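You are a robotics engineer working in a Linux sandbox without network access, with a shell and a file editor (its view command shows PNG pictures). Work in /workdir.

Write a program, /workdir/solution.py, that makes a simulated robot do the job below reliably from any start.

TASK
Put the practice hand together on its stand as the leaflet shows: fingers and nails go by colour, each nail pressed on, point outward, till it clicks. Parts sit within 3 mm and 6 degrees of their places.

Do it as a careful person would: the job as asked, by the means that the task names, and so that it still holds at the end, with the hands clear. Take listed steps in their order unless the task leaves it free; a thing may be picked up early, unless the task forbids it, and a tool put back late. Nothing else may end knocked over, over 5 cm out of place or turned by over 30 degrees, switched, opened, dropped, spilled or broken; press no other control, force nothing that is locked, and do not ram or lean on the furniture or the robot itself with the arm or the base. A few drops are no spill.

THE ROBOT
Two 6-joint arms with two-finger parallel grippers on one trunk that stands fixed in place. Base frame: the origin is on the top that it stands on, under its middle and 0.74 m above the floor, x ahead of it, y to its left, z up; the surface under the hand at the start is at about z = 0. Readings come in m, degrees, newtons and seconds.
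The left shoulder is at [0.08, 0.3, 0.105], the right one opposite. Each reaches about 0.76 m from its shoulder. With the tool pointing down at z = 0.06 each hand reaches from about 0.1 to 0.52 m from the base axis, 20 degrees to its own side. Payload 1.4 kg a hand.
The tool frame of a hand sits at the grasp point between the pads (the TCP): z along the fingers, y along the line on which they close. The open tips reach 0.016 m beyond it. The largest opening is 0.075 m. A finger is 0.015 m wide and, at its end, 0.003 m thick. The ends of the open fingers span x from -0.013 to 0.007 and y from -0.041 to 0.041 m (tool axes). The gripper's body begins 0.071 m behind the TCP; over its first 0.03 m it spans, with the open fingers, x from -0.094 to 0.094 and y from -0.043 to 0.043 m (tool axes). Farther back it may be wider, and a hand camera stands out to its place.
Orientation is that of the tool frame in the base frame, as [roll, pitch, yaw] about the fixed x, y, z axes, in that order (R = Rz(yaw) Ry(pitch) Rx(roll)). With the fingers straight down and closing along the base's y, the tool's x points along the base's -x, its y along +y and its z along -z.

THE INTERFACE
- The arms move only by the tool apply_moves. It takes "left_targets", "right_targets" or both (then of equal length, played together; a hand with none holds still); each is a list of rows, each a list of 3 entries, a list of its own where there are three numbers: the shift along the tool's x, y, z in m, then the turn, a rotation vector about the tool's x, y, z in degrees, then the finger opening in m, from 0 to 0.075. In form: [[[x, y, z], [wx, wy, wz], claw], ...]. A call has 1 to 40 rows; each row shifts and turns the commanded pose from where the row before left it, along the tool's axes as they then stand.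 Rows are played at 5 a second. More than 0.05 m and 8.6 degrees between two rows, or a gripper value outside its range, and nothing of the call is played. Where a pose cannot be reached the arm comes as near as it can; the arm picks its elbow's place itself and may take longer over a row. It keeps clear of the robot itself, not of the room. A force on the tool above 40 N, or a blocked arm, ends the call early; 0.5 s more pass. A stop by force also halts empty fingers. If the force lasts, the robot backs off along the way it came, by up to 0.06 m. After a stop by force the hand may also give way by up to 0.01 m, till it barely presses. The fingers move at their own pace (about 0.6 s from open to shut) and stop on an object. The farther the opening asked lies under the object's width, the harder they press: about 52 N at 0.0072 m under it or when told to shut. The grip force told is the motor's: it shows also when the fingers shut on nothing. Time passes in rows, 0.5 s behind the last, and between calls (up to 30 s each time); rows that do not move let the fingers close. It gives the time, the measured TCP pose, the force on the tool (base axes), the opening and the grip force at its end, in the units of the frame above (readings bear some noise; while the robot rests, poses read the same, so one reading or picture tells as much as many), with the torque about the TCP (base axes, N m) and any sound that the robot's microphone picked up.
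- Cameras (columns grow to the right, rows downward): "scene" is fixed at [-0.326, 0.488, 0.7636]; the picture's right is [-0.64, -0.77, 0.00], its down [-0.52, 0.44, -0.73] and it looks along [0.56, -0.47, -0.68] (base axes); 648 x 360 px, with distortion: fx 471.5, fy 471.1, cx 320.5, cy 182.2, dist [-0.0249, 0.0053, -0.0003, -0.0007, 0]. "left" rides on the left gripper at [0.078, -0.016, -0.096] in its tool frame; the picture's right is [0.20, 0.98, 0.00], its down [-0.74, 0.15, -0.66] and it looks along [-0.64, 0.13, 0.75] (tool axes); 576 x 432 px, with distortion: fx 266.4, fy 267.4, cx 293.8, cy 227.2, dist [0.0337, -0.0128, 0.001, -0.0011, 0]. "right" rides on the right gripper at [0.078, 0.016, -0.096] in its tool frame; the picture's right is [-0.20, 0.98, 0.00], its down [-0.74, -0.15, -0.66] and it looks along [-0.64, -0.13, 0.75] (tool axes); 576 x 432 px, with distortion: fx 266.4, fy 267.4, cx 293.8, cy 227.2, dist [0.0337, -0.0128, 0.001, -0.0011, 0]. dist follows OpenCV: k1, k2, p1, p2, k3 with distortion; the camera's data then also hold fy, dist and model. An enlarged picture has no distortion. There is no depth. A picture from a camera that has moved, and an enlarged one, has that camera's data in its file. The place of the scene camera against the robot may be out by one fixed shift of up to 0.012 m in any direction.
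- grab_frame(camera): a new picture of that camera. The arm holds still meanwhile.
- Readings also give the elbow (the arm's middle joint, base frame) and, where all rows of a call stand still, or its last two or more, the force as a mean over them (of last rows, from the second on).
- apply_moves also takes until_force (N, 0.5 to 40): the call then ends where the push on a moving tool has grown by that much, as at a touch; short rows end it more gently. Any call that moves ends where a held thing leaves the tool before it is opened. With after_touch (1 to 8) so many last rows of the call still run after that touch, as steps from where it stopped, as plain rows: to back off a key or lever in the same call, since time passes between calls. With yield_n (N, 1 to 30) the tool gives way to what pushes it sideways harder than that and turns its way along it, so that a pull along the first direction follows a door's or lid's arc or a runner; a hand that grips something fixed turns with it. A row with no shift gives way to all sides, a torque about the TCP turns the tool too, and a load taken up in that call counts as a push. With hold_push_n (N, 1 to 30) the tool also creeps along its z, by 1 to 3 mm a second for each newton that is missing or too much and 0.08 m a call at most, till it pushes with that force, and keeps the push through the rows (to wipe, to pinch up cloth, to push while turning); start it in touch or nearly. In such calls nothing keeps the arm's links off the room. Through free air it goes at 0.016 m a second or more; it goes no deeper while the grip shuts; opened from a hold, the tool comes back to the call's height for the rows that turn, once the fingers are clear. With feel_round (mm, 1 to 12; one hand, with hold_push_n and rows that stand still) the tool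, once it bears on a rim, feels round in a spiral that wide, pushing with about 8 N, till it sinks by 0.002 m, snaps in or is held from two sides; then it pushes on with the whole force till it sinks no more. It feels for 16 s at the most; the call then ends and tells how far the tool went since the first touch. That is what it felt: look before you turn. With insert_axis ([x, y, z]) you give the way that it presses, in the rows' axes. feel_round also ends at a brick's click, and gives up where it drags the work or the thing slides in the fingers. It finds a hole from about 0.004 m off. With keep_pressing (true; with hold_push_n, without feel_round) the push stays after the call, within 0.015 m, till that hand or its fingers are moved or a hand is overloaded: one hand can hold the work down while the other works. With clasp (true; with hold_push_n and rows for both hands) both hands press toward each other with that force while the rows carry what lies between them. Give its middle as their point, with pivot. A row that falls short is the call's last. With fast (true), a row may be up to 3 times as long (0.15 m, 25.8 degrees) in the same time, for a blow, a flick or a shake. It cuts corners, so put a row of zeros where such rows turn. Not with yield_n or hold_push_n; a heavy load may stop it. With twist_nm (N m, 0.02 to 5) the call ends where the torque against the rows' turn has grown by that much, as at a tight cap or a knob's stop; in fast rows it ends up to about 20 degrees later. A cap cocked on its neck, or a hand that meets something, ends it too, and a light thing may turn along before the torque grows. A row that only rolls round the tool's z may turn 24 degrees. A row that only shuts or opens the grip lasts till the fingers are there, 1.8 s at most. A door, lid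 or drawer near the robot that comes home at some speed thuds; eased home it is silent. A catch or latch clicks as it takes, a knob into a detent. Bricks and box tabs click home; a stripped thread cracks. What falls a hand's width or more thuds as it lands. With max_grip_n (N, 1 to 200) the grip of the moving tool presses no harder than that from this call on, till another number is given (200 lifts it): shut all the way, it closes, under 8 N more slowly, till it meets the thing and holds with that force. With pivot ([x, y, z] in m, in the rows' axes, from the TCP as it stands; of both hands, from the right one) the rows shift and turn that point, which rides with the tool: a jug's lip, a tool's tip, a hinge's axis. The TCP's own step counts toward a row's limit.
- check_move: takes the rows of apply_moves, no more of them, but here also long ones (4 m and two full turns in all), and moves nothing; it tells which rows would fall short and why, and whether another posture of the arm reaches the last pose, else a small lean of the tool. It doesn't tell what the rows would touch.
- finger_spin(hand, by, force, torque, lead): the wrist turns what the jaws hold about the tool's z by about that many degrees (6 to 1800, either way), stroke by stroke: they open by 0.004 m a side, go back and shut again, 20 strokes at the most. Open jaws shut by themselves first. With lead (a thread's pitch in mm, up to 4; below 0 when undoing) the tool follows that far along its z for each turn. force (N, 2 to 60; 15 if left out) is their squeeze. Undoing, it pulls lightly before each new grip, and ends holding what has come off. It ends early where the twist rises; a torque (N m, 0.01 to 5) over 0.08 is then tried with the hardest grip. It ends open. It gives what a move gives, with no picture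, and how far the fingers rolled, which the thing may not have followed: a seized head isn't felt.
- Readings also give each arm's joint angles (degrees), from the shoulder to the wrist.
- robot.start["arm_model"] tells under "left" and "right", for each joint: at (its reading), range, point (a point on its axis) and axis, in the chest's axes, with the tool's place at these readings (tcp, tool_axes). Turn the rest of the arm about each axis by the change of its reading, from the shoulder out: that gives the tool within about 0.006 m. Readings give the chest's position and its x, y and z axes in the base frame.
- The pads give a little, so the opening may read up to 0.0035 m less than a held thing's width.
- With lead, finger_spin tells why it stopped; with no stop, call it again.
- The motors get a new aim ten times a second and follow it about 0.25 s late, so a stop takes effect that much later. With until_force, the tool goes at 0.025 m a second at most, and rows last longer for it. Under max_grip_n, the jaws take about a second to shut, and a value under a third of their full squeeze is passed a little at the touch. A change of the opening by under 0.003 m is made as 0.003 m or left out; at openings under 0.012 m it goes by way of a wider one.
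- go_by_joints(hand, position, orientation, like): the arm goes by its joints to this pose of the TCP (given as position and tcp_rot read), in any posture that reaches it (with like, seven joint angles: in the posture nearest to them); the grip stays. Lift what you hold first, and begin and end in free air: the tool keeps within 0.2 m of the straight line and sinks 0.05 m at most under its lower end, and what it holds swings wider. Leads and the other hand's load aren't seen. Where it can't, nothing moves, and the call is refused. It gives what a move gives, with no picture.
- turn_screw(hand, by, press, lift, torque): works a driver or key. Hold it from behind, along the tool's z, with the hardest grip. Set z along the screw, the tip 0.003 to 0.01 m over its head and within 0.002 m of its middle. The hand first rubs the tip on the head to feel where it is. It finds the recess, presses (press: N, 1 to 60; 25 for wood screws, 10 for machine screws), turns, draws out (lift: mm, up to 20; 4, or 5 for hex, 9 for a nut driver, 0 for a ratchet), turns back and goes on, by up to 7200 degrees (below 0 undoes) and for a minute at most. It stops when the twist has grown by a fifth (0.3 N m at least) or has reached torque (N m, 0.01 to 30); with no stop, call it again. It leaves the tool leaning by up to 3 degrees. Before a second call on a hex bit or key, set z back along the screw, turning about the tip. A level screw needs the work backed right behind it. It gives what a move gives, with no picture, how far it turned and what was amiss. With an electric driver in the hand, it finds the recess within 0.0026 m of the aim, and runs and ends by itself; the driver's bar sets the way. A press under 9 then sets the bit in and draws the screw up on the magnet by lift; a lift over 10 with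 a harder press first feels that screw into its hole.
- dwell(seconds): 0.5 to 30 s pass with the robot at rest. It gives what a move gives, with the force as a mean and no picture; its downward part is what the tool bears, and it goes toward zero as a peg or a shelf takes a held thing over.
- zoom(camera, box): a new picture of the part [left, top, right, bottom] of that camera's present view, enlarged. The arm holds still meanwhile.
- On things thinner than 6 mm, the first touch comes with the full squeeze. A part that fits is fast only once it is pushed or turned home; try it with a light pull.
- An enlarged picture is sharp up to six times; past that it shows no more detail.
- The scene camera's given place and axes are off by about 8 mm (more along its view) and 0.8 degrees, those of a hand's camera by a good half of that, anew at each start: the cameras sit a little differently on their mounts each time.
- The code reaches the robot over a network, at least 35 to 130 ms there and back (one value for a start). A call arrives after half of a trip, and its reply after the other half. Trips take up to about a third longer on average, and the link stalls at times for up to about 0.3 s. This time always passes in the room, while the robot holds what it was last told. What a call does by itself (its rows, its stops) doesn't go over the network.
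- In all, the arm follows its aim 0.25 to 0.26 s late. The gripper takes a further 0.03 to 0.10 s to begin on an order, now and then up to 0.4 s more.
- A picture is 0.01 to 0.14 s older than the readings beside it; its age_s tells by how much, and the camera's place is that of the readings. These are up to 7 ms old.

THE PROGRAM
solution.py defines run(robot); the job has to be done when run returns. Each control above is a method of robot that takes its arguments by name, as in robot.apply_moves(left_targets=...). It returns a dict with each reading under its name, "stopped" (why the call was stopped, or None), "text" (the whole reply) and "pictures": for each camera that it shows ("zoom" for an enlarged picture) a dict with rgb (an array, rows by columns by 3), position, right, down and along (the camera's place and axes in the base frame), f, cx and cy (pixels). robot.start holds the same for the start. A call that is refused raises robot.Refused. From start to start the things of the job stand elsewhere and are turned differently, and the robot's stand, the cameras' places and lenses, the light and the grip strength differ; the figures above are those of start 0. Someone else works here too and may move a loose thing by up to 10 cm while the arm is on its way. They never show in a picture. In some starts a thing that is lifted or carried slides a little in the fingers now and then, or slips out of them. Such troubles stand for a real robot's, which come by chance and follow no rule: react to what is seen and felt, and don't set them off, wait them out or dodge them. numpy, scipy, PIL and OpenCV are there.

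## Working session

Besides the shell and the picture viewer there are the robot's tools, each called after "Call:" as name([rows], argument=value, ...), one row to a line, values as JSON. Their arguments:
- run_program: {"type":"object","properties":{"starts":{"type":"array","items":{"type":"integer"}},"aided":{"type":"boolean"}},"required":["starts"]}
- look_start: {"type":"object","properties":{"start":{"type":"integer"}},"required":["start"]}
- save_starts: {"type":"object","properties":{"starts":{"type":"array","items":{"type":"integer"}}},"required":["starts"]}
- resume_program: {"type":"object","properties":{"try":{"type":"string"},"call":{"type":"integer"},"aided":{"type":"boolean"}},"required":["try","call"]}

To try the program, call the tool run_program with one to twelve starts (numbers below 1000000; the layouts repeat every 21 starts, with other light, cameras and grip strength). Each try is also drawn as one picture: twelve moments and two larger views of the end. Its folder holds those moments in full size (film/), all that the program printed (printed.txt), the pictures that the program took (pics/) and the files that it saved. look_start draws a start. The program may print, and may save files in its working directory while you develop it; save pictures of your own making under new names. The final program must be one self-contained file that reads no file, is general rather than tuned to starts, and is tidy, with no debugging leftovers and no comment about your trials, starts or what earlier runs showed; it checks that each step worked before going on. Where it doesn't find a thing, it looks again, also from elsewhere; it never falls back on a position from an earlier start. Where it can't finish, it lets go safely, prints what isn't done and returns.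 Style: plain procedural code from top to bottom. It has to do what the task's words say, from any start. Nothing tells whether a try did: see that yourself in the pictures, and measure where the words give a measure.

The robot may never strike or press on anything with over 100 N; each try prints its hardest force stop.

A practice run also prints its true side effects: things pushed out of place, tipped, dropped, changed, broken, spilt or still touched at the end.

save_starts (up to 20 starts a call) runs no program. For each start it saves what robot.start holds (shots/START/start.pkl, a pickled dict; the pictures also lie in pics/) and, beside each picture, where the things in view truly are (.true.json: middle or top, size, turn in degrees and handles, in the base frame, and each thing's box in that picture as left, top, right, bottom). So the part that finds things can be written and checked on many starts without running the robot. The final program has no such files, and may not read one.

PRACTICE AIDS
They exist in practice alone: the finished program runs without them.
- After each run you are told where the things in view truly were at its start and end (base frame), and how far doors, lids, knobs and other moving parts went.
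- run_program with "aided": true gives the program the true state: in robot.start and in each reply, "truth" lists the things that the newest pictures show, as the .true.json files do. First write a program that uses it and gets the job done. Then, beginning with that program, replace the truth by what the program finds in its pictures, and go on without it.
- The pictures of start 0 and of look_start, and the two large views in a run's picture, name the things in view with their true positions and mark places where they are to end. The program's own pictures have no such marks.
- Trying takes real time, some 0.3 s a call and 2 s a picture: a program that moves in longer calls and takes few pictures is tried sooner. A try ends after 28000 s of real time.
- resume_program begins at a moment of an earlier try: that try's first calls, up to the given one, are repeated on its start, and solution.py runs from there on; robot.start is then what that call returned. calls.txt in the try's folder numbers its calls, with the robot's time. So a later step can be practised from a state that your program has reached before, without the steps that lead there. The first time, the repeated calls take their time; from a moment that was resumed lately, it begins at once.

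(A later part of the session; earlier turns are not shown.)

```bash
cd /workdir && cat src/50_seeing.py src/60_moving.py
```

```text
# ---------------------------------------------------------------- pictures

def picture_pose(picture):
    left, _, right = np.linalg.svd(np.array([picture["right"], picture["down"], picture["along"]]).T)
    return frame(left @ right, picture["position"])


def take_view(job, camera, window=None):
    """An undistorted picture of a window of a camera's view, or of all of it."""
    window = [0, 0, *camera.size] if window is None else window
    reply = listen(job, job.robot.zoom(camera=camera.name, box=[int(round(edge)) for edge in window]))
    picture = reply["pictures"]["zoom"]
    if camera.hand:
        read = picture_pose(picture) @ inverse(camera.nominal)
        note_joints(job, camera.hand, joints_for(camera.hand.base, read))
    image = cv2.GaussianBlur(picture["rgb"].astype(np.float32) / 255, (0, 0), 0.7)
    return Record(camera=camera, image=image, focal=picture["f"], centre=np.array([picture["cx"], picture["cy"]]),
                  size=np.array(image.shape[1::-1]), pose=place_of(camera))


def project(lens, points):
    """Pixels of points that are given in the frame of a camera or view."""
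    return points[..., :2] / np.maximum(points[..., 2:], 1e-3) * lens.focal + lens.centre


def pixels_of(view, points):
    return project(view, carry(inverse(view.pose), points))


def within(lens, pixels, border=2):
    return ((pixels > border) & (pixels < lens.size - 1 - border)).all(-1)


def view_of(job, camera, points, margin):
    """A picture enlarged on points in the base frame, with a margin in m round them."""
    seen = carry(inverse(place_of(camera)), points)
    pixels = np.clip(project(camera, seen), 0, camera.size)
    low, high = pixels.min(0), pixels.max(0)
    border = margin * camera.focal / max(seen[:, Z].mean(), 0.05)
    half = camera.size / 2 * np.clip(((high - low + 2 * border) / camera.size).max(), 1 / 6, 1)
    middle = np.clip((low + high) / 2, half, camera.size - half)
    return take_view(job, camera, [*(middle - half), *(middle + half)])


def sample(image, pixels):
    """An image's values at any array of pixel places."""
    flat = pixels.reshape(-1, 2).astype(np.float32)
    padded = np.pad(flat, ((0, -len(flat) % 1024), (0, 0))).reshape(-1, 1024, 2)
    values = cv2.remap(image, padded, None, cv2.INTER_LINEAR, borderMode=cv2.BORDER_REPLICATE)
    return values.reshape((-1,) + image.shape[2:])[:len(flat)].reshape(pixels.shape[:-1] + image.shape[2:])


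def solids_of(body):
    return jaw_solids(body.hand.opening) if body.kind == "jaws" else body.shape.solids


def in_sight(job, eye, points, ignored=(), margin=0.4 * MM):
    """Whether no known thing lies between an eye and each point, all in the base frame."""
    clear = np.ones(len(points), bool)
    for body in job.bodies:
        if body.kind == "camera" or body.pose is None or any(body is other for other in ignored):
            continue
        back = inverse(place_of(body))
        local_eye, local = carry(back, [eye])[0], carry(back, points)
        short = local + unit(local_eye - local) * (1.2 * MM + 3 * margin)
        for faces in solids_of(body):
            clear &= ~hides(faces, local_eye, short, margin)
    return clear


# ---------------------------------------------------------------- fitting shapes to pictures

def hull_outline(view, pose, part):
    """Evenly spaced points round a mark's outline, in the body's frame, and their outward normals."""
    pixels = project(view, carry(pose, part.corners))
    order = cv2.convexHull(pixels.astype(np.float32), returnPoints=False)[:, 0]
    following = np.roll(order, -1)
    sides = pixels[following] - pixels[order]
    ends = np.cumsum(length(sides))
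    places = (np.arange(part.count) + 0.5) / part.count * ends[-1]
    side = np.searchsorted(ends, places)
    share = 1 - (ends[side] - places) / np.maximum(length(sides[side]), 1e-9)
    depths = carry(pose, part.corners)[:, Z]
    near, far = depths[order[side]], depths[following[side]]
    share = (share * near / (share * near + (1 - share) * far))[:, None]
    points = part.corners[order[side]] * (1 - share) + part.corners[following[side]] * share
    kept = part.keep(points) if part.keep else np.ones(len(points), bool)
    return points[kept], unit(sides[side][kept, ::-1] * (1, -1))


def jaw_outline(view, pose, arm):
    counts = (5, 4, 4, 8, 2, 4, 7, 7)
    points, ahead = [], []
    for side in (-1, 1):
        corners = JAW_OUTLINE * MM * (1, side, 1) + (0, side * arm.opening / 2, 0)
        face_shows = arm.opening > 0.03 and arm.opening / 2 - side * arm.camera.nominal[Y, 3] > 0.012
        for start, end, count in zip(corners, corners[1:], counts if face_shows else counts[:5]):
            points += [start + (end - start) * (k + 0.5) / count for k in range(count)]
            ahead += [unit(end - start) * 0.1 * MM] * count
    points = np.array(points)
    along = unit(project(view, carry(pose, points + ahead)) - project(view, carry(pose, points)))
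    return points, along[:, ::-1] * (1, -1)


def outline(job, view, body, pose):
    """The points of a body's marks that should show in a view, with normal, tone and noise of each."""
    if body.kind == "jaws":
        points, normals = jaw_outline(view, pose, body.hand)
        tones, noise = np.zeros((len(points), 3)), np.full(len(points), 0.15 * MM)
        shows = np.ones(len(points), bool)
    else:
        parts = [hull_outline(view, pose, part) for part in body.shape.marks]
        counts = [len(part[0]) for part in parts]
        points, normals = (np.vstack(column) for column in zip(*parts))
        tones = np.repeat([part.tone for part in body.shape.marks], counts, 0)
        noise = np.repeat([part.noise for part in body.shape.marks], counts)
        eye = inverse(pose)[:3, 3]
        shows = in_sight(job, view.pose[:3, 3], carry(view.pose @ pose, points), [body])
        for faces in body.shape.solids:
            shows &= ~hides(faces, eye, points + unit(eye - points) * MM, -0.5 * MM)
    seen = carry(pose, points)
    shows &= within(view, project(view, seen), 4) & (seen[:, Z] > 0.03)
    return Record(points=points[shows], normals=normals[shows], tones=tones[shows], noise=noise[shows])


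def find_edges(view, pixels, line, reach):
    """For each outline point, how far along its normal the best fitting edge lies, and its strength."""
    stride = max(0.5, reach.max() / 24)
    offsets = np.arange(-reach.max() - 2 * stride, reach.max() + 2.5 * stride, stride)
    across = pixels[:, None] + offsets[:, None] * line.normals[:, None]
    along = line.normals[:, None, ::-1] * (1, -1)
    profiles = sum(sample(view.image, across + side * along) for side in (-1.5, 0, 1.5)) / 3
    inner, outer, offsets = profiles[:, :-4], profiles[:, 4:], offsets[2:-2]
    ratio = np.log((inner + 0.04) / (outer + 0.04))
    match = (unit(ratio) * line.tones[:, None]).sum(-1)
    match = np.where(line.tones.any(-1)[:, None], np.clip(3 * match - 0.2, 0, 1), 1)
    strength = length(np.sqrt(inner + 0.02) - np.sqrt(outer + 0.02)) * match
    favoured = strength * np.exp(-0.7 * (offsets / reach[:, None]) ** 2) * (np.abs(offsets) <= reach[:, None])
    best = np.clip(favoured.argmax(1), 1, len(offsets) - 2)
    before, peak, after = (strength[np.arange(len(best)), best + k] for k in (-1, 0, 1))
    fine = np.clip((before - after) / np.minimum(2 * (before - 2 * peak + after), -1e-6), -1, 1)
    return offsets[best] + stride * fine, peak


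def pixel_slopes(view, pose, points):
    """Pixels of a body's points and their slopes by a nudge of its pose (points x 2 x 6)."""
    pixels = project(view, carry(nudged(pose, np.vstack([np.zeros(6), 1e-6 * np.eye(6)])), points))
    return pixels[0], np.moveaxis(pixels[1:] - pixels[0], 0, -1) / 1e-6


def best_offset(view, pixels, line, radius):
    """The shift in the picture, up to a radius, that lays an outline best on edges."""
    stride = max(1.0, radius / 14)
    shifts = np.stack(combinations(*[np.arange(-radius, radius + stride, stride)] * 2), -1)
    image = np.log(cv2.GaussianBlur(view.image, (0, 0), stride) + 0.04)
    places, out = pixels + shifts[:, None], (1 + stride) * line.normals
    ratio = sample(image, places - out) - sample(image, places + out)
    steps = np.where(line.tones.any(-1), (ratio * line.tones).sum(-1), length(ratio))
    score = np.clip(steps, -0.1, 0.4).mean(1) * np.exp(-0.15 * (length(shifts) / radius) ** 2)
    return shifts[score.argmax()]


def fit_outline(job, view, body, expected, prior, start=None):
    """Fit a body's pose before the camera to the edges in a view, within what was expected."""
    pose, pull = expected if start is None else start, np.linalg.inv(prior)
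    line = outline(job, view, body, pose)
    if len(line.points) < 12:
        return None
    if start is None:
        pixels, slopes = pixel_slopes(view, pose, line.points)
        middle = slopes.mean(0)
        scatter = middle @ prior @ middle.T
        offset = best_offset(view, pixels, line, np.clip(3.5 * np.sqrt(np.linalg.eigvalsh(scatter)[-1]), 4, 90))
        pose = nudged(pose, prior @ middle.T @ np.linalg.solve(scatter + np.eye(2), offset))
    for reach in (2.5, 1.6, 1.0, 0.7, 0.5, 0.5):
        line = outline(job, view, body, pose)
        if len(line.points) < 12:
            return None
        scale = view.focal / carry(pose, line.points)[:, Z]
        noise = np.hypot(line.noise * scale, 0.4)
        pixels = project(view, carry(pose, line.points))
        offsets, strength = find_edges(view, pixels, line, np.maximum(reach * MM * scale, 3 * noise))
        targets = pixels + offsets[:, None] * line.normals
        trust = np.clip((strength - 0.015) / 0.05, 0, 1)
        for _ in range(3):
            pixels, slopes = pixel_slopes(view, pose, line.points)
            slopes = (slopes * line.normals[..., None]).sum(1)
            misses = ((targets - pixels) * line.normals).sum(1)
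            weights = trust / (1 + (misses / (noise * 4 * reach)) ** 2) ** 2 / noise ** 2 / 4
            # A blurred edge may lie a little inside or outside the true one, all round alike.
            shared = weights @ slopes / (weights.sum() + (body.kind == "jaws") * 1e9 + 1 / 0.5 ** 2)
            information = (slopes - shared).T @ (weights[:, None] * slopes)
            urge = (slopes - shared).T @ (weights * misses)
            pose = nudged(pose, np.linalg.solve(information + pull, urge - pull @ step_between(expected, pose)))
    away = step_between(expected, pose)
    information = information + 1e-4 * pull
    agree = (trust > 0.25) & (np.abs(misses) < 2.5 * noise)
    return Record(pose=pose, information=information, seen=nudged(pose, np.linalg.solve(information, pull @ away)),
                  surprise=np.sqrt(away @ pull @ away), match=agree.mean(), count=agree.sum(),
                  quality=np.mean(trust * np.exp(-0.5 * (misses / noise) ** 2)))


def observe(job, view, body, least_match=0.55):
    """Look for a body in a view where it is expected; if it is there, learn from it."""
    view.pose = place_of(view.camera)
    expected, _, prior = sighting(job, view.camera, body)
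    fit = fit_outline(job, view, body, expected, prior)
    if fit is None or fit.match < least_match or fit.surprise > 10 * fit.match:
        return False
    if fit.surprise > 4:
        loosen(job, body, (fit.surprise - 4) * (spread(1, 1, 1, 1, 1, 1) if body.hand else spread(1.5, 1.5, 0, 0, 0, 0.7)))
    learn(job, view.camera, body, fit.seen, fit.information)
    view.pose = place_of(view.camera)
    return True


def corners_of(body):
    return carry(place_of(body), body.shape.corners)


def doubt_of(job, camera, body):
    """How far off a body may be from where a camera expects it, in m."""
    return np.sqrt(np.trace(sighting(job, camera, body)[2][:2, :2]))


def look_at(job, camera, body, **limits):
    margin = 4 * MM + 2.5 * doubt_of(job, camera, body)
    return observe(job, view_of(job, camera, corners_of(body), margin), body, **limits)


def calibrate_camera(job, arm):
    """Find where a hand's camera sits, from how its own jaws look at three openings."""
    window = np.array([0.26, 0.28, 0.76, 0.78]) * np.tile(arm.camera.size, 2)
    for opening in (0.02, 0.045, WIDE_OPEN):
        set_opening(job, arm, opening)
        view = take_view(job, arm.camera, window)
        expected, _, prior = sighting(job, arm.camera, arm.jaws)
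        line = outline(job, view, arm.jaws, expected)
        span = np.linspace(-1, 1, 25) * np.clip(3 * np.sqrt(np.trace(prior[:3, :3]) / 3), 1.5 * MM, 16 * MM)
        trials = shift(*combinations(span, span, span)) @ expected
        image = cv2.GaussianBlur(np.sqrt(view.image.mean(2)), (0, 0), 2.5)
        pixels = project(view, carry(trials, line.points))
        steps = np.abs(sample(image, pixels + 4 * line.normals) - sample(image, pixels - 4 * line.normals))
        fit = fit_outline(job, view, arm.jaws, expected, prior, trials[np.minimum(steps, 0.15).sum(1).argmax()])
        if fit and fit.match > 0.6 and fit.surprise < 6:
            learn(job, arm.camera, arm.jaws, fit.seen, fit.information)



# ---------------------------------------------------------------- moving
# The joints are springs with dry friction: each comes to rest a lag short of its aim. The lags
# are learnt as the arm moves, and a push is made by leading the aims beyond the joints.

def read_pose(reply, side):
    turn = Rotation.from_euler("xyz", reply[side + "_tcp_rot"], degrees=True)
    return frame(turn.as_matrix(), reply[side + "_position"])


def rows_for(arm, aims):
    """Rows that lead from the present aim through joint aims, split where they would be too long."""
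    corners = np.vstack([arm.aim, aims])
    tools = links(arm.base, corners)[-1]
    steps = step_between(tools[:-1], tools[1:])
    counts = np.maximum(length(steps[:, :3]) / 0.042, length(steps[:, 3:]) / (7.5 * DEG)).astype(int) + 1
    between = [np.linspace(start, end, count + 1)[1:] for start, end, count in zip(corners, aims, counts)]
    tools = links(arm.base, np.vstack([arm.aim] + between))[-1]
    steps = step_between(np.eye(4), inverse(tools[:-1]) @ tools[1:])
    return [[step[:3].tolist(), (step[3:] / DEG).tolist(), float(arm.grip)] for step in steps]


def listen(job, reply):
    job.clicks += sum(sound in str(reply.get("heard", "")) for sound in ("snap", "click"))
    return reply


def renew_aim(job, arm):
    """Rows are steps from the robot's aim, so give it an aim that is known, right where the arm is."""
    arm.aim = arm.q + arm.lags.mean(0)
    tool = links(arm.base, arm.aim)[-1]
    try:
        reply = job.robot.go_by_joints(
            hand=arm.side, position=tool[:3, 3].tolist(), like=list(arm.angles),
            orientation=Rotation.from_matrix(tool[:3, :3]).as_euler("xyz", degrees=True).tolist())
    except job.robot.Refused as refusal:
        say('REFUSED', refusal)
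        return
    note_joints(job, arm, joints_for(arm.base, read_pose(reply, arm.side)))
    say('renewed', arm.side, ((arm.aim - arm.q) / DEG).round(2).tolist())


def send(job, arm, aims, **options):
    """Play joint aims in one call, and see that it ran to its end with the load still in the jaws."""
    reply = listen(job, job.robot.apply_moves(**{arm.side + "_targets": rows_for(arm, aims)}, **options))
    stopped, fell_short = reply["stopped"], "out of reach" in reply["text"]
    reached = joints_for(arm.base, read_pose(reply, arm.side))
    on_the_way = [] if stopped or fell_short else [q for q in aims[:-1] if abs(q[0] - reached[0]) > DEG]
    note_joints(job, arm, np.array(on_the_way + [reached]))
    arm.aim = reached if stopped else aims[-1]
    arm.angles, arm.opening = reply[arm.side + "_joint angles"], max(reply[arm.side + "_opening"], 0.0)
    if fell_short and not stopped:
        renew_aim(job, arm)
    if arm.load is not None and ("left the tool" in str(stopped) or arm.opening < arm.width / 2 - 2 * MM):
        body = arm.load
        detach(job, arm, np.zeros(6))
        raise Setback(f"the {body.name} slipped out of the jaws")
    if stopped or fell_short:
        raise Setback(f"the {arm.side} arm stopped short")


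def trails_by(arm):
    return np.abs(arm.aim - arm.q - arm.lags.mean(0)).max()


def follow(job, arm, path, free=True):
    """Move through read joint angles, a row for each."""
    aims, ways, before = [], np.zeros(6), arm.q
    for q in path:
        moving = np.abs(q - before) > 0.02 * DEG
        ways, before = np.where(moving, np.sign(q - before), ways), np.where(moving, q, before)
        aims.append(q + arm.lags.mean(0) + ways * (arm.lags[1] - arm.lags[0]) / 2)
    for first in range(0, len(aims), 30):
        send(job, arm, aims[first:first + 30])
    if free:
        if trails_by(arm) > DEG:
            say('TRAILS', arm.side, (arm.aim - arm.q) / DEG, 'at', arm.q / DEG)
            send(job, arm, [arm.aim] * 3)
        if trails_by(arm) > 3 * DEG:
            say('DESYNC', arm.side, (arm.aim - arm.q) / DEG, 'at', arm.q / DEG)
            renew_aim(job, arm)
            raise Setback(f"the {arm.side} arm was held up")
        for lags, way in zip(arm.lags, (-1, 1)):
            lags += (ways == way) * np.clip(0.4 * (arm.aim - arm.q - lags), -0.1 * DEG, 0.1 * DEG)


def line_between(start, end, pace):
    """Poses along a straight line from after its start to its end, at most pace metres apart."""
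    step = step_between(start, end)
    count = int(max(1, np.ceil(length(step[:3]) / pace), np.ceil(length(step[3:]) / (5 * DEG))))
    return nudged(start, np.linspace(0, 1, count + 1)[1:, None] * step)


def path_through(arm, tools):
    path = readings_for(arm, np.array(tools))
    if joint_room(path).min() < -JOINT_RESERVE:
        raise Setback(f"the {arm.side} arm cannot reach")
    return path


def glide(job, arm, tool, pace=0.015, free=True):
    """Move the tool along a straight line."""
    follow(job, arm, path_through(arm, line_between(tool_pose(arm), tool, pace)), free)


def sweep(arm, start, end):
    """Joint angles on the way from start to end, eased at both ends and close enough together to be rows."""
    tools = links(arm.base, np.linspace(start, end, 21))[-1]
    steps = step_between(tools[:-1], tools[1:])
    count = int(20 * max(length(steps[:, :3]).max() / 0.03, length(steps[:, 3:]).max() / (6 * DEG))) + 1
    shares = np.r_[0.4, np.arange(1, count), count - 0.4, count] / count
    return start + shares[:, None] * (end - start)


def point_slopes(arm, spot):
    """How a spot of the tool moves with each joint (3 x 6)."""
    places = carry(links(arm.base, arm.q + np.vstack([np.zeros(6), 1e-6 * np.eye(6)]))[-1], [spot])[:, 0]
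    return (places[1:] - places[0]).T / 1e-6


def spot_at(arm, spot):
    return carry(tool_pose(arm), [spot])[0]


def home_in(job, arm, spot, target, tolerance, drop=0.0):
    """Bring a spot of the tool to where the shoulder alone would lower it by drop onto a target.

    The wrist and the shoulder are moved first, since they take the finest steps.
    """
    for _ in range(8):
        slopes = point_slopes(arm, spot)
        miss = target - spot_at(arm, spot) + drop * slopes[:, 1] / slopes[Z, 1]
        shares = (slopes * (0.005, 0.3, 0.005, 1, 1, 0)).T
        turns = shares @ np.linalg.solve(slopes @ shares, miss)
        shifts = np.abs(turns) * length(slopes.T) / tolerance / (1, 2.5 if drop else 1, 1, 1, 1, 1)
        if shifts.max() < 1:
            return
        follow(job, arm, [arm.q + np.clip(turns, -2 * DEG, 2 * DEG) * (shifts > 0.7)])


def sink(job, arm, depth):
    """Lower the tool by the shoulder alone, which leaves the wrist as it was set."""
    q = arm.q.copy()
    q[1] -= depth / point_slopes(arm, TIP)[Z, 1]
    follow(job, arm, np.linspace(arm.q, q, 5)[1:], free=False)


def push(job, arm, tools, spot, force):
    """Lead the tool through poses while a spot of it pushes with a force in N, given in the base's axes."""
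    send(job, arm, path_through(arm, tools) + arm.lags.mean(0) + force @ point_slopes(arm, spot) / STIFFNESS)


def press(job, arm, spot, forces):
    """Push straight down with growing forces until something clicks, then ease off.

    Returns whether it clicked, and how far the spot went down.
    """
    start, clicks, depth = tool_pose(arm), job.clicks, 0.0
    for force in forces:
        push(job, arm, [raised(start, -depth)] * 2, spot, -force * UP)
        depth = carry(start, [spot])[0, Z] - spot_at(arm, spot)[Z]
        if depth > 0.02 or job.clicks > clicks:
            break
    for share in (0.4, 0):
        push(job, arm, [tool_pose(arm)] * 2, spot, -share * force * UP)
    return job.clicks > clicks, depth


def set_opening(job, arm, opening, force=200):
    """Open or shut the jaws where they are, and wait for them."""
    arm.grip = opening
    send(job, arm, np.tile(arm.q + arm.lags.mean(0), (2 if force > 60 else 7, 1)), max_grip_n=force)
```

```bash
cd /workdir && cat src/70_room.py src/75_finding.py src/80_planning.py
```

```text
# ---------------------------------------------------------------- room to move

MAP_CORNER = np.array([-0.3, -0.9])
MAP_SIZE = np.array([1.3, 1.7])
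FINE, COARSE = 2 * MM, 10 * MM
TRAVEL_GAP = 0.018
UNKNOWN_HEIGHT = 0.27


def cells_of(points, cell):
    """The map cells under points, as a pair of index arrays."""
    index = ((points[..., :2] - MAP_CORNER) / cell).astype(np.int32)
    return tuple(np.clip(index[..., axis], 0, round(MAP_SIZE[axis] / cell) - 1) for axis in (X, Y))


def map_points(cell):
    """The middles of all map cells, on the table."""
    xs, ys = (MAP_CORNER[axis] + (np.arange(round(MAP_SIZE[axis] / cell)) + 0.5) * cell for axis in (X, Y))
    return np.stack(np.broadcast_arrays(xs[:, None], ys, 0.0), -1)


def disc(radius):
    """Squared distances from the middle, in cells, and which of them lie within a radius."""
    steps = np.arange(-int(radius), int(radius) + 1)
    squares = steps[:, None] ** 2 + steps ** 2
    return squares, (squares <= radius ** 2).astype(np.uint8)


def height_map(job, ignored):
    """How high the known things stand over each fine cell."""
    points = map_points(FINE)
    heights = np.zeros(points.shape[:2], np.float32)
    for body in job.bodies:
        if body.shape is None or body.pose is None or body.hand or any(body is other for other in ignored):
            continue
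        for faces, corners in zip(body.shape.solids, body.shape.parts):
            rows, columns = cells_of(carry(body.pose, corners), FINE)
            patch = np.s_[rows.min():rows.max() + 1, columns.min():columns.max() + 1]
            planes = faces @ inverse(body.pose)
            levels = -(points[patch] @ planes[:, :3].T + planes[:, 3]) / (planes[:, Z] + 1e-9)
            top, bottom = levels[..., planes[:, Z] > -1e-9].min(-1), levels[..., planes[:, Z] <= -1e-9].max(-1)
            heights[patch] = np.maximum(heights[patch], np.where(top >= bottom, top, 0))
    return heights


def survey_room(job, ignored=()):
    """Height maps that the jaws, the gripper's body and the middles of the links have to stay above.

    The wary ones keep more distance from tall things.
    """
    heights = np.maximum(height_map(job, ignored), np.where(job.known, 0, UNKNOWN_HEIGHT).astype(np.float32))
    step = round(COARSE / FINE)
    squares, reach = disc(LINK_RADIUS / COARSE)
    bulge = np.sqrt(np.maximum(LINK_RADIUS ** 2 - squares * COARSE ** 2, 0))
    jaws = cv2.dilate(heights, disc(1)[1])
    room = Record(heights=heights, jaws=np.where(jaws > 0, jaws, -3 * MM), body=[], links=[])
    for level in (heights, np.maximum(heights, cv2.dilate(heights * (heights > 0.04), disc(0.02 / FINE)[1]))):
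        room.body.append(cv2.dilate(level, disc(4)[1]) + 3 * MM)
        coarse = level.reshape(len(level) // step, step, -1, step).max((1, 3))
        room.links.append(grey_dilation(coarse, footprint=reach, structure=bulge))
    return room


def arm_balls(arm, q):
    """Middles of balls that cover an arm at read joint angles, and its tool's pose.

    Of the balls, the first three lie next to the shoulder and the last three cover the gripper.
    """
    shoulder, elbow, _, neck, tool = true_links(arm, q)
    balls = [carry(shoulder, [(0, 0, z) for z in np.linspace(0, UPPER_ARM, 7)]),
             carry(elbow, [(x, 0, FOREARM[1]) for x in np.linspace(0.03, FOREARM[0], 5)]),
             carry(neck, [(-0.03, 0, 0.03), (0, 0, 0), (0.04, 0, 0)]),
             carry(tool, [(-0.06, 0, -0.08), (0.07, 0, -0.095), (-0.02, 0, -0.045)])]
    return np.concatenate(balls, -2), tool


def clearance(room, arm, q, opening, cargo=None, wide=False):
    """How far an arm at read joint angles (n x 6) stays from things and itself: plainly, and warily (2 x n).

    Cargo is points in the tool frame. With wide, the jaws keep as far away as the gripper's body.
    """
    balls, tool = arm_balls(arm, q)
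    jaws = jaw_points(opening) if cargo is None else np.vstack([jaw_points(opening), cargo])
    tests = [(balls[:, 3:-3], room.links, COARSE), (carry(tool, GRIPPER_POINTS), room.body, FINE),
             (carry(tool, jaws), room.body if wide else [room.jaws] * 2, FINE)]
    tests = [(points[..., Z], maps, cells_of(points, cell)) for points, maps, cell in tests]
    gaps = np.min([[(levels - heights[cells]).min(-1) for heights in maps] for levels, maps, cells in tests], 0)
    from_upper_arm = length(balls[:, -3:, None] - balls[:, None, :5]).min((1, 2)) - 1.8 * LINK_RADIUS
    from_other_shoulder = length((balls - arm.foot * (1, -1, 1))[..., :2]).min(-1) - 2.7 * LINK_RADIUS
    return np.minimum(gaps, np.minimum(from_upper_arm, from_other_shoulder))


def other_arm(job, arm):
    return next(each for each in job.arms if each is not arm)


def travel_gaps(job, room, arm, q):
    """How far an arm at read joint angles (n x 6) stays from things and from the other arm (2 x n)."""
    other = other_arm(job, arm)
    apart = length(arm_balls(arm, q)[0][:, :, None] - arm_balls(other, other.q)[0]).min((1, 2)) - 2.6 * LINK_RADIUS
    cargo = None if arm.load is None else carry(arm.load.pose, arm.load.shape.points)
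    return np.minimum(apart, clearance(room, arm, q, max(arm.opening, arm.grip), cargo, True))


def plan_travel(job, arm, goal):
    """Read joint angles to sweep through, so as to reach a goal without touching anything; or None."""
    room, ends = survey_room(job), np.array([arm.q, goal])
    end_tips, end_gaps = links(arm.base, ends)[-1][:, :3, 3], travel_gaps(job, room, arm, ends)

    def open_way(start, end):
        """The gap may shrink toward the two ends of the whole way, as far as it is small there."""
        q = np.linspace(start, end, int(np.abs(end - start).max() / (1.5 * DEG)) + 3)
        away = length(links(arm.base, q)[-1][:, None, :3, 3] - end_tips)
        needed = np.minimum((end_gaps[..., None, :] + 0.15 * away).min(-1) - 2 * MM, TRAVEL_GAP)
        needed[1] = np.where(((away < 0.08) & (end_gaps[1] < end_gaps[0])).any(-1), -1, needed[1])
        return bool((travel_gaps(job, room, arm, q) > needed).all())

    if open_way(*ends):
        return [goal]
    count = 1000
    stops = arm.q + job.random.choice([0, 0, 0.25, 0.5, 0.75, 1, 1], (count, 1)) * (goal - arm.q)
    stops += job.random.uniform(0, 1, (count, 1)) ** 2 * (0, 1, 1, 1, 0, 0) * (PERCH - stops)
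    stops += job.random.normal(0, 12 * DEG, (count, 6)) * job.random.uniform(0, 1.5, (count, 1))
    stops = stops[(joint_room(stops) > 0) & (travel_gaps(job, room, arm, stops)[0] > TRAVEL_GAP)]
    trees = [[[end]] for end in ends]
    for stop in stops[np.argsort(effort(stops - arm.q) + effort(stops - goal))[:400]]:
        joins = []
        for tree in trees:
            nearest = sorted(tree[1:], key=lambda way: effort(way[-1] - stop))[:2]
            joins.append(next((way for way in tree[:1] + nearest if open_way(way[-1], stop)), None))
            tree += [joins[-1] + [stop]] if joins[-1] else []
        if all(joins):
            return joins[0][1:] + [stop] + joins[1][::-1]
    return None


def effort(turns):
    return length(turns * (1, 1.5, 1, 0.6, 0.5, 0.3))


def pass_through(job, arm, stops):
    follow(job, arm, np.vstack([sweep(arm, start, end) for start, end in zip([arm.q] + stops, stops)]))


def travel(job, arm, goal):
    """Go to read joint angles through free air."""
    stops = plan_travel(job, arm, goal)
    if stops is None:
        raise Setback(f"the {arm.side} arm finds no free way")
    pass_through(job, arm, stops)


def park(job, arm):
    """Draw an arm up and turn it a little outward, away from the other arm's work."""
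    rest = PERCH + (np.sign(arm.foot[Y]) * 25 * DEG, 0, 0, 0, 0, 0)
    if arm.load is None and np.abs(arm.q - rest).max() > 3 * DEG:
        travel(job, arm, rest)


def take_vantage(job, arm, points, distance, used=(), steepness=50 * DEG):
    """Go to where an arm's camera sees points from about a distance and from none of the used directions."""
    count, middle, room = 3000, points.mean(0), survey_room(job)
    turns, tilts, leans, across, up, away = job.random.uniform(
        (-np.pi, -1, -0.8, -0.4, -0.6, 0.8), (np.pi, 0.6, 0.8, 0.4, -0.25, 1.6), (count, 6)).T
    axes = spin(Z, turns) @ DOWN @ spin(Y, tilts) @ spin(X, leans)
    sights = unit(np.c_[across, up, np.ones(count)]) * (away * distance)[:, None]
    tools = shift(*(middle - carry(axes @ arm.camera.pose, sights[:, None])[:, 0]).T) @ axes
    q = readings_for(arm, tools)
    usable = joint_room(q) > 0
    usable[usable] = travel_gaps(job, room, arm, q[usable])[1] > 0.03
    q, away, eyes = q[usable], away[usable], (tools[usable] @ arm.camera.pose)[:, :3, 3]
    directions = unit(eyes - middle)
    costs = 0.3 * effort(q - arm.q) + 2 * np.abs(away - 1) + 2 * np.abs(np.arcsin(directions[:, Z]) - steepness)
    costs += sum(3 * np.exp(-(length(directions - direction) / 0.6) ** 2) for direction in used)
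    for k in np.argsort(costs)[:30]:
        stops = in_sight(job, eyes[k], middle + [(0, 0, 0.03)], [arm.jaws]).all() and plan_travel(job, arm, q[k])
        if stops:
            pass_through(job, arm, stops)
            return directions[k]
    return None


# ---------------------------------------------------------------- finding things

NAIL_AT_REST = shift(z=5.9 * MM) @ spin(X, -24 * DEG)


def rests_of(body):
    """The ways in which a thing can lie on a level top."""
    if body.kind == "nail":
        rolled = [shift(z=height * MM) @ spin(Y, side * roll * DEG)
                  for height, roll in ((5, 42), (6.2, 170)) for side in (-1, 1)]
        return [NAIL_AT_REST, shift(z=TAB_DEPTH * MM)] + rolled
    return [np.eye(4)]


def floors_under(job, point):
    """The heights of the level tops that a thing round a point may lie on."""
    floors = [0.0]
    for body, height, border in ((job.stand, PLATE_TOP, 0.015), (job.holder, HOLDER_TOP, 0.015)):
        if body.pose is not None:
            outside = (np.abs(carry(inverse(body.pose), [point])[0]) - body.shape.corners.max(0))[:2].max()
            floors = floors * bool(outside > -border) + [height * MM] * bool(outside < border)
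    return floors


def resting_poses(job, body, point, turn):
    """The poses in which a thing can lie over a point with its y axis turned by an angle."""
    floors = floors_under(job, point) if body.parent else [0.0]
    rests = [raised(rest, floor) for floor in floors for rest in rests_of(body)]
    if body.kind == "nail" and HOLDER_TOP * MM in floors:
        rests.append(shift(z=POST_TOP * MM))
    return shift(*point[:2]) @ spin(Z, turn) @ np.array(rests)


def settle(job, body):
    """Take in that a thing which was seen in its seat, or lying on a top, is borne by it."""
    if body.seated:
        learn(job, body.parent, body, body.seat, HANDLING[body.kind].fit)
        return
    rests = resting_poses(job, body, body.pose[:3, 3], heading(body.pose))
    tilt = 5 if body.kind == "nail" else 0.2
    misses = length((step_between(body.pose, rests) / spread(1, 1, 4, 8 + tilt, 8 + tilt, 1))[:, 2:5])
    if misses.min() < 1:
        learn(job, job.trunk, body, rests[misses.argmin()], certainty(np.inf, np.inf, 0.2 + tilt / 10, tilt, tilt, np.inf))


def try_guesses(job, view, body, guesses, spreads):
    """Fit each guess at a body's pose to a view, and add the fit's quality to its score."""
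    for guess in guesses:
        assume(job, body, guess.pose, spreads)
        expected, _, prior = sighting(job, view.camera, body)
        fit = fit_outline(job, view, body, expected, prior)
        if fit:
            guess.pose = view.pose @ fit.pose
            guess.score += fit.quality - 0.005 * fit.surprise ** 2
    guesses.sort(key=lambda guess: -guess.score)


# ---------------------------------------------------------------- choosing grasps
# Few grasps reach both where a part lies and its seat. Where none does, the part is put down on a
# free spot and taken anew, by either hand. Costs count in such steps.

STANDOFF = 0.06
PAD = np.array([1.1, 0, 9.5]) * MM
# By kind: the part's width and the jaws' squeeze in N; how far it is lifted, how high it
# hovers before it is seated, how far it may then be rolled, the point of it that goes in first,
# and how closely its seat holds it.
HANDLING = {
    "palm": Record(width=0.046, squeeze=30, rise=0.026, hover=0.020, roll=6 * DEG, key=(0, 0, 0),
                   fit=certainty(0.6, 0.6, 0.15, 0.15, 0.15, 1)),
    "finger": Record(width=0.017, squeeze=30, rise=0.028, hover=0.024, roll=16 * DEG, key=(0, 0, 0),
                     fit=certainty(0.7, 0.7, 0.15, 0.3, 0.5, np.inf)),
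    "nail": Record(width=0.015, squeeze=50, rise=0.024, hover=0.0083, roll=4 * DEG,
                   key=(0, TAB_MIDDLE * MM, -TAB_DEPTH * MM), fit=certainty(0.5, 0.7, 2, 3, 3, 4))}


def opening_for(width):
    return 1.28 * width + 7 * MM


def jaw_poses(turns, tilts, leans, width):
    """Tool poses round a thing of some width at the origin, with the jaws' lowest corner level with it.

    A tilt is about the closing line and lifts the camera; a lean is across it and lifts one jaw.
    """
    depth = 6 * MM * (np.cos(tilts) + np.abs(np.sin(tilts)))
    height = np.abs(np.sin(leans)) * width / 2
    return shift(z=height) @ spin(Z, turns) @ spin(X, leans) @ shift(z=depth) @ DOWN @ spin(Y, tilts) @ shift(*-PAD)


def grasps_of(body):
    """Tool poses in a part's frame that take it across its width, and what each costs for its lean."""
    if body.kind == "palm":
        places, most_tilt, most_lean = (-45, -54, -62), 36, 0
    elif body.kind == "finger":
        places, most_tilt, most_lean = (0.55 * SLOT_PLACES[body.colour] + 3,), 36, 32
    else:
        places, most_tilt, most_lean = (-2.5,), 54, 32
    places, turns, tilts, leans = combinations(places, (-90, 90), np.arange(-most_tilt, most_tilt + 1, 9),
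                                               np.arange(-most_lean, most_lean + 1, 8))
    floors = np.minimum(0.6 - 0.2 * np.abs(leans), -0.8) - np.abs(tilts) / 45 if body.kind == "nail" else 2.5
    tools = shift(0, places * MM, floors * MM) @ jaw_poses(turns * DEG, tilts * DEG, leans * DEG, HANDLING[body.kind].width)
    gripper = carry(tools, np.vstack([jaw_points(HANDLING[body.kind].width + 5 * MM), GRIPPER_POINTS]))
    fits = (gap_to_shape(body, gripper) > 0).all(-1) | (body.kind != "palm")
    return Record(tools=tools[fits], costs=((leans / 16) ** 2 * 0.6 + np.abs(places - places[0]) / 60)[fits])


def gap_to_shape(body, points):
    return np.min([gap_to(faces, points) for faces in body.shape.solids], 0)


def strain(room, arm, body, tools, reserve=0.0):
    """What it costs an arm to work on a part at tool poses: endless where it is out of reach or blocked."""
    flat, handling = tools.reshape(-1, 4, 4), HANDLING[body.kind]
    q = readings_for(arm, np.stack([flat, raised(flat, handling.rise)]))
    spare = joint_room(q).min(0) + reserve
    gaps = np.full((2, len(flat)), -1.0)
    for index in np.array_split(np.flatnonzero(spare > 0), len(flat) // 4000 + 1):
        gaps[:, index] = clearance(room, arm, q[0, index], opening_for(handling.width)) + reserve / DEG * MM
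    costs = np.exp(-np.abs(spare) / (3 * DEG)) + 0.5 * np.exp(-np.abs(gaps[0]) / (1.5 * MM)) + (gaps[1] < 0)
    costs += 0.3 * ((np.arcsin(flat[:, Z, X]) - 8 * DEG) / (40 * DEG)) ** 4
    return np.where(gaps[0] > 0, costs, np.inf).reshape(tools.shape[:-2])


def seat_of(body):
    return place_of(body.parent) @ body.seat


def seats_for(body):
    """The seat on the parent, also rolled a little either way, and what each roll costs."""
    handling, shares = HANDLING[body.kind], np.linspace(-1, 1, 5)
    key = shift(*handling.key)
    return body.seat @ key @ spin(Y, shares * handling.roll) @ inverse(key), 1.2 * shares ** 2


def seat_costs(room, arm, body, grasps, reserve=0.0):
    """What it costs an arm to seat a part that it holds by any of some grasps (seats x grasps)."""
    seats, costs = seats_for(body)
    tools = (place_of(body.parent) @ seats)[:, None] @ grasps
    tilts, leans = np.arcsin(grasps[:, Z, X]), np.arcsin(grasps[:, Z, Y])
    fussiness = 1.2 if body.kind == "nail" else 0.3
    costs = costs[:, None] + fussiness * (((tilts - 5 * DEG) / (28 * DEG)) ** 2 + (leans / (20 * DEG)) ** 4)
    blind = grasps[:, Y, X] * (-1 if body.kind == "palm" else 1) > 0
    return costs + 0.4 * blind + strain(room, arm, body, tools, reserve)


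def family_of(job, body):
    """A body and all that sits on it."""
    return [body] + [each for part in job.parts if part.parent is body and part.seated for each in family_of(job, part)]


def free_spots(job, room, body, count):
    """Poses in which a part could lie on bare table, well away from all else."""
    crowded = cv2.dilate(((room.heights > 0) | ~job.table).astype(np.uint8), disc(0.016 / FINE)[1])
    crowded |= cv2.distanceTransform((room.heights < 0.04).astype(np.uint8), cv2.DIST_L2, 5) * FINE < 0.07
    places = map_points(FINE)[crowded == 0]
    places = places[np.min([length(places - arm.foot) for arm in job.arms], 0) < 0.55]
    places = places[job.random.integers(len(places), size=6 * count)]
    spots = shift(*places.T) @ spin(Z, job.random.uniform(-np.pi, np.pi, len(places))) @ rests_of(body)[0]
    return spots[~crowded[cells_of(carry(spots, body.shape.points), FINE)].any(-1)][:count]


def plan_for(job, body):
    """What it costs to finish a part from each grasp of each arm, and from each of some free spots."""
    grasps, family = grasps_of(body), family_of(job, body)
    room, seat_room = survey_room(job, family), survey_room(job, family + [body.parent] * (body.kind == "nail"))
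    spots = free_spots(job, room, body, 60000 // len(grasps.tools))[:600]
    held = np.array([seat_costs(seat_room, arm, body, grasps.tools).min(0) for arm in job.arms])
    at_spots = np.stack([strain(room, arm, body, spots[:, None] @ grasps.tools) for arm in job.arms], 1)
    for _ in range(3):
        lying = np.sort((at_spots + grasps.costs + held).reshape(len(spots), -1), 1)[:, :2].mean(1) + 1
        held = np.minimum(held, (at_spots + lying[:, None, None]).min(0))
    return Record(room=room, seat_room=seat_room, grasps=grasps.tools, spots=spots, held=held + grasps.costs, lying=lying)


def pick_costs(job, plan, body, poses):
    """What it costs to finish a part that lies at poses (... x 4 x 4), by each arm and grasp (... x 2 x grasps)."""
    return np.stack([strain(plan.room, arm, body, poses[..., None, :, :] @ plan.grasps) for arm in job.arms], -2) + plan.held


def best_hold(job, body):
    """The arm and the grasp that work best on a part at its seat."""
    grasps, room = grasps_of(body), survey_room(job, family_of(job, body) + [body.parent] * (body.kind == "nail"))
    costs = np.array([seat_costs(room, arm, body, grasps.tools, JOINT_RESERVE / 2)[2] + grasps.costs for arm in job.arms])
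    return cheapest(job, costs, grasps.tools)


def cheapest(job, costs, grasps):
    """The arm and grasp with the least cost; after setbacks, chance has a growing say."""
    costs = costs + 0.3 * job.setbacks * job.random.uniform(size=costs.shape)
    which, grasp = np.unravel_index(costs.argmin(), costs.shape)
    if not np.isfinite(costs[which, grasp]):
        raise Setback("neither arm can reach")
    return job.arms[which], grasps[grasp]
```

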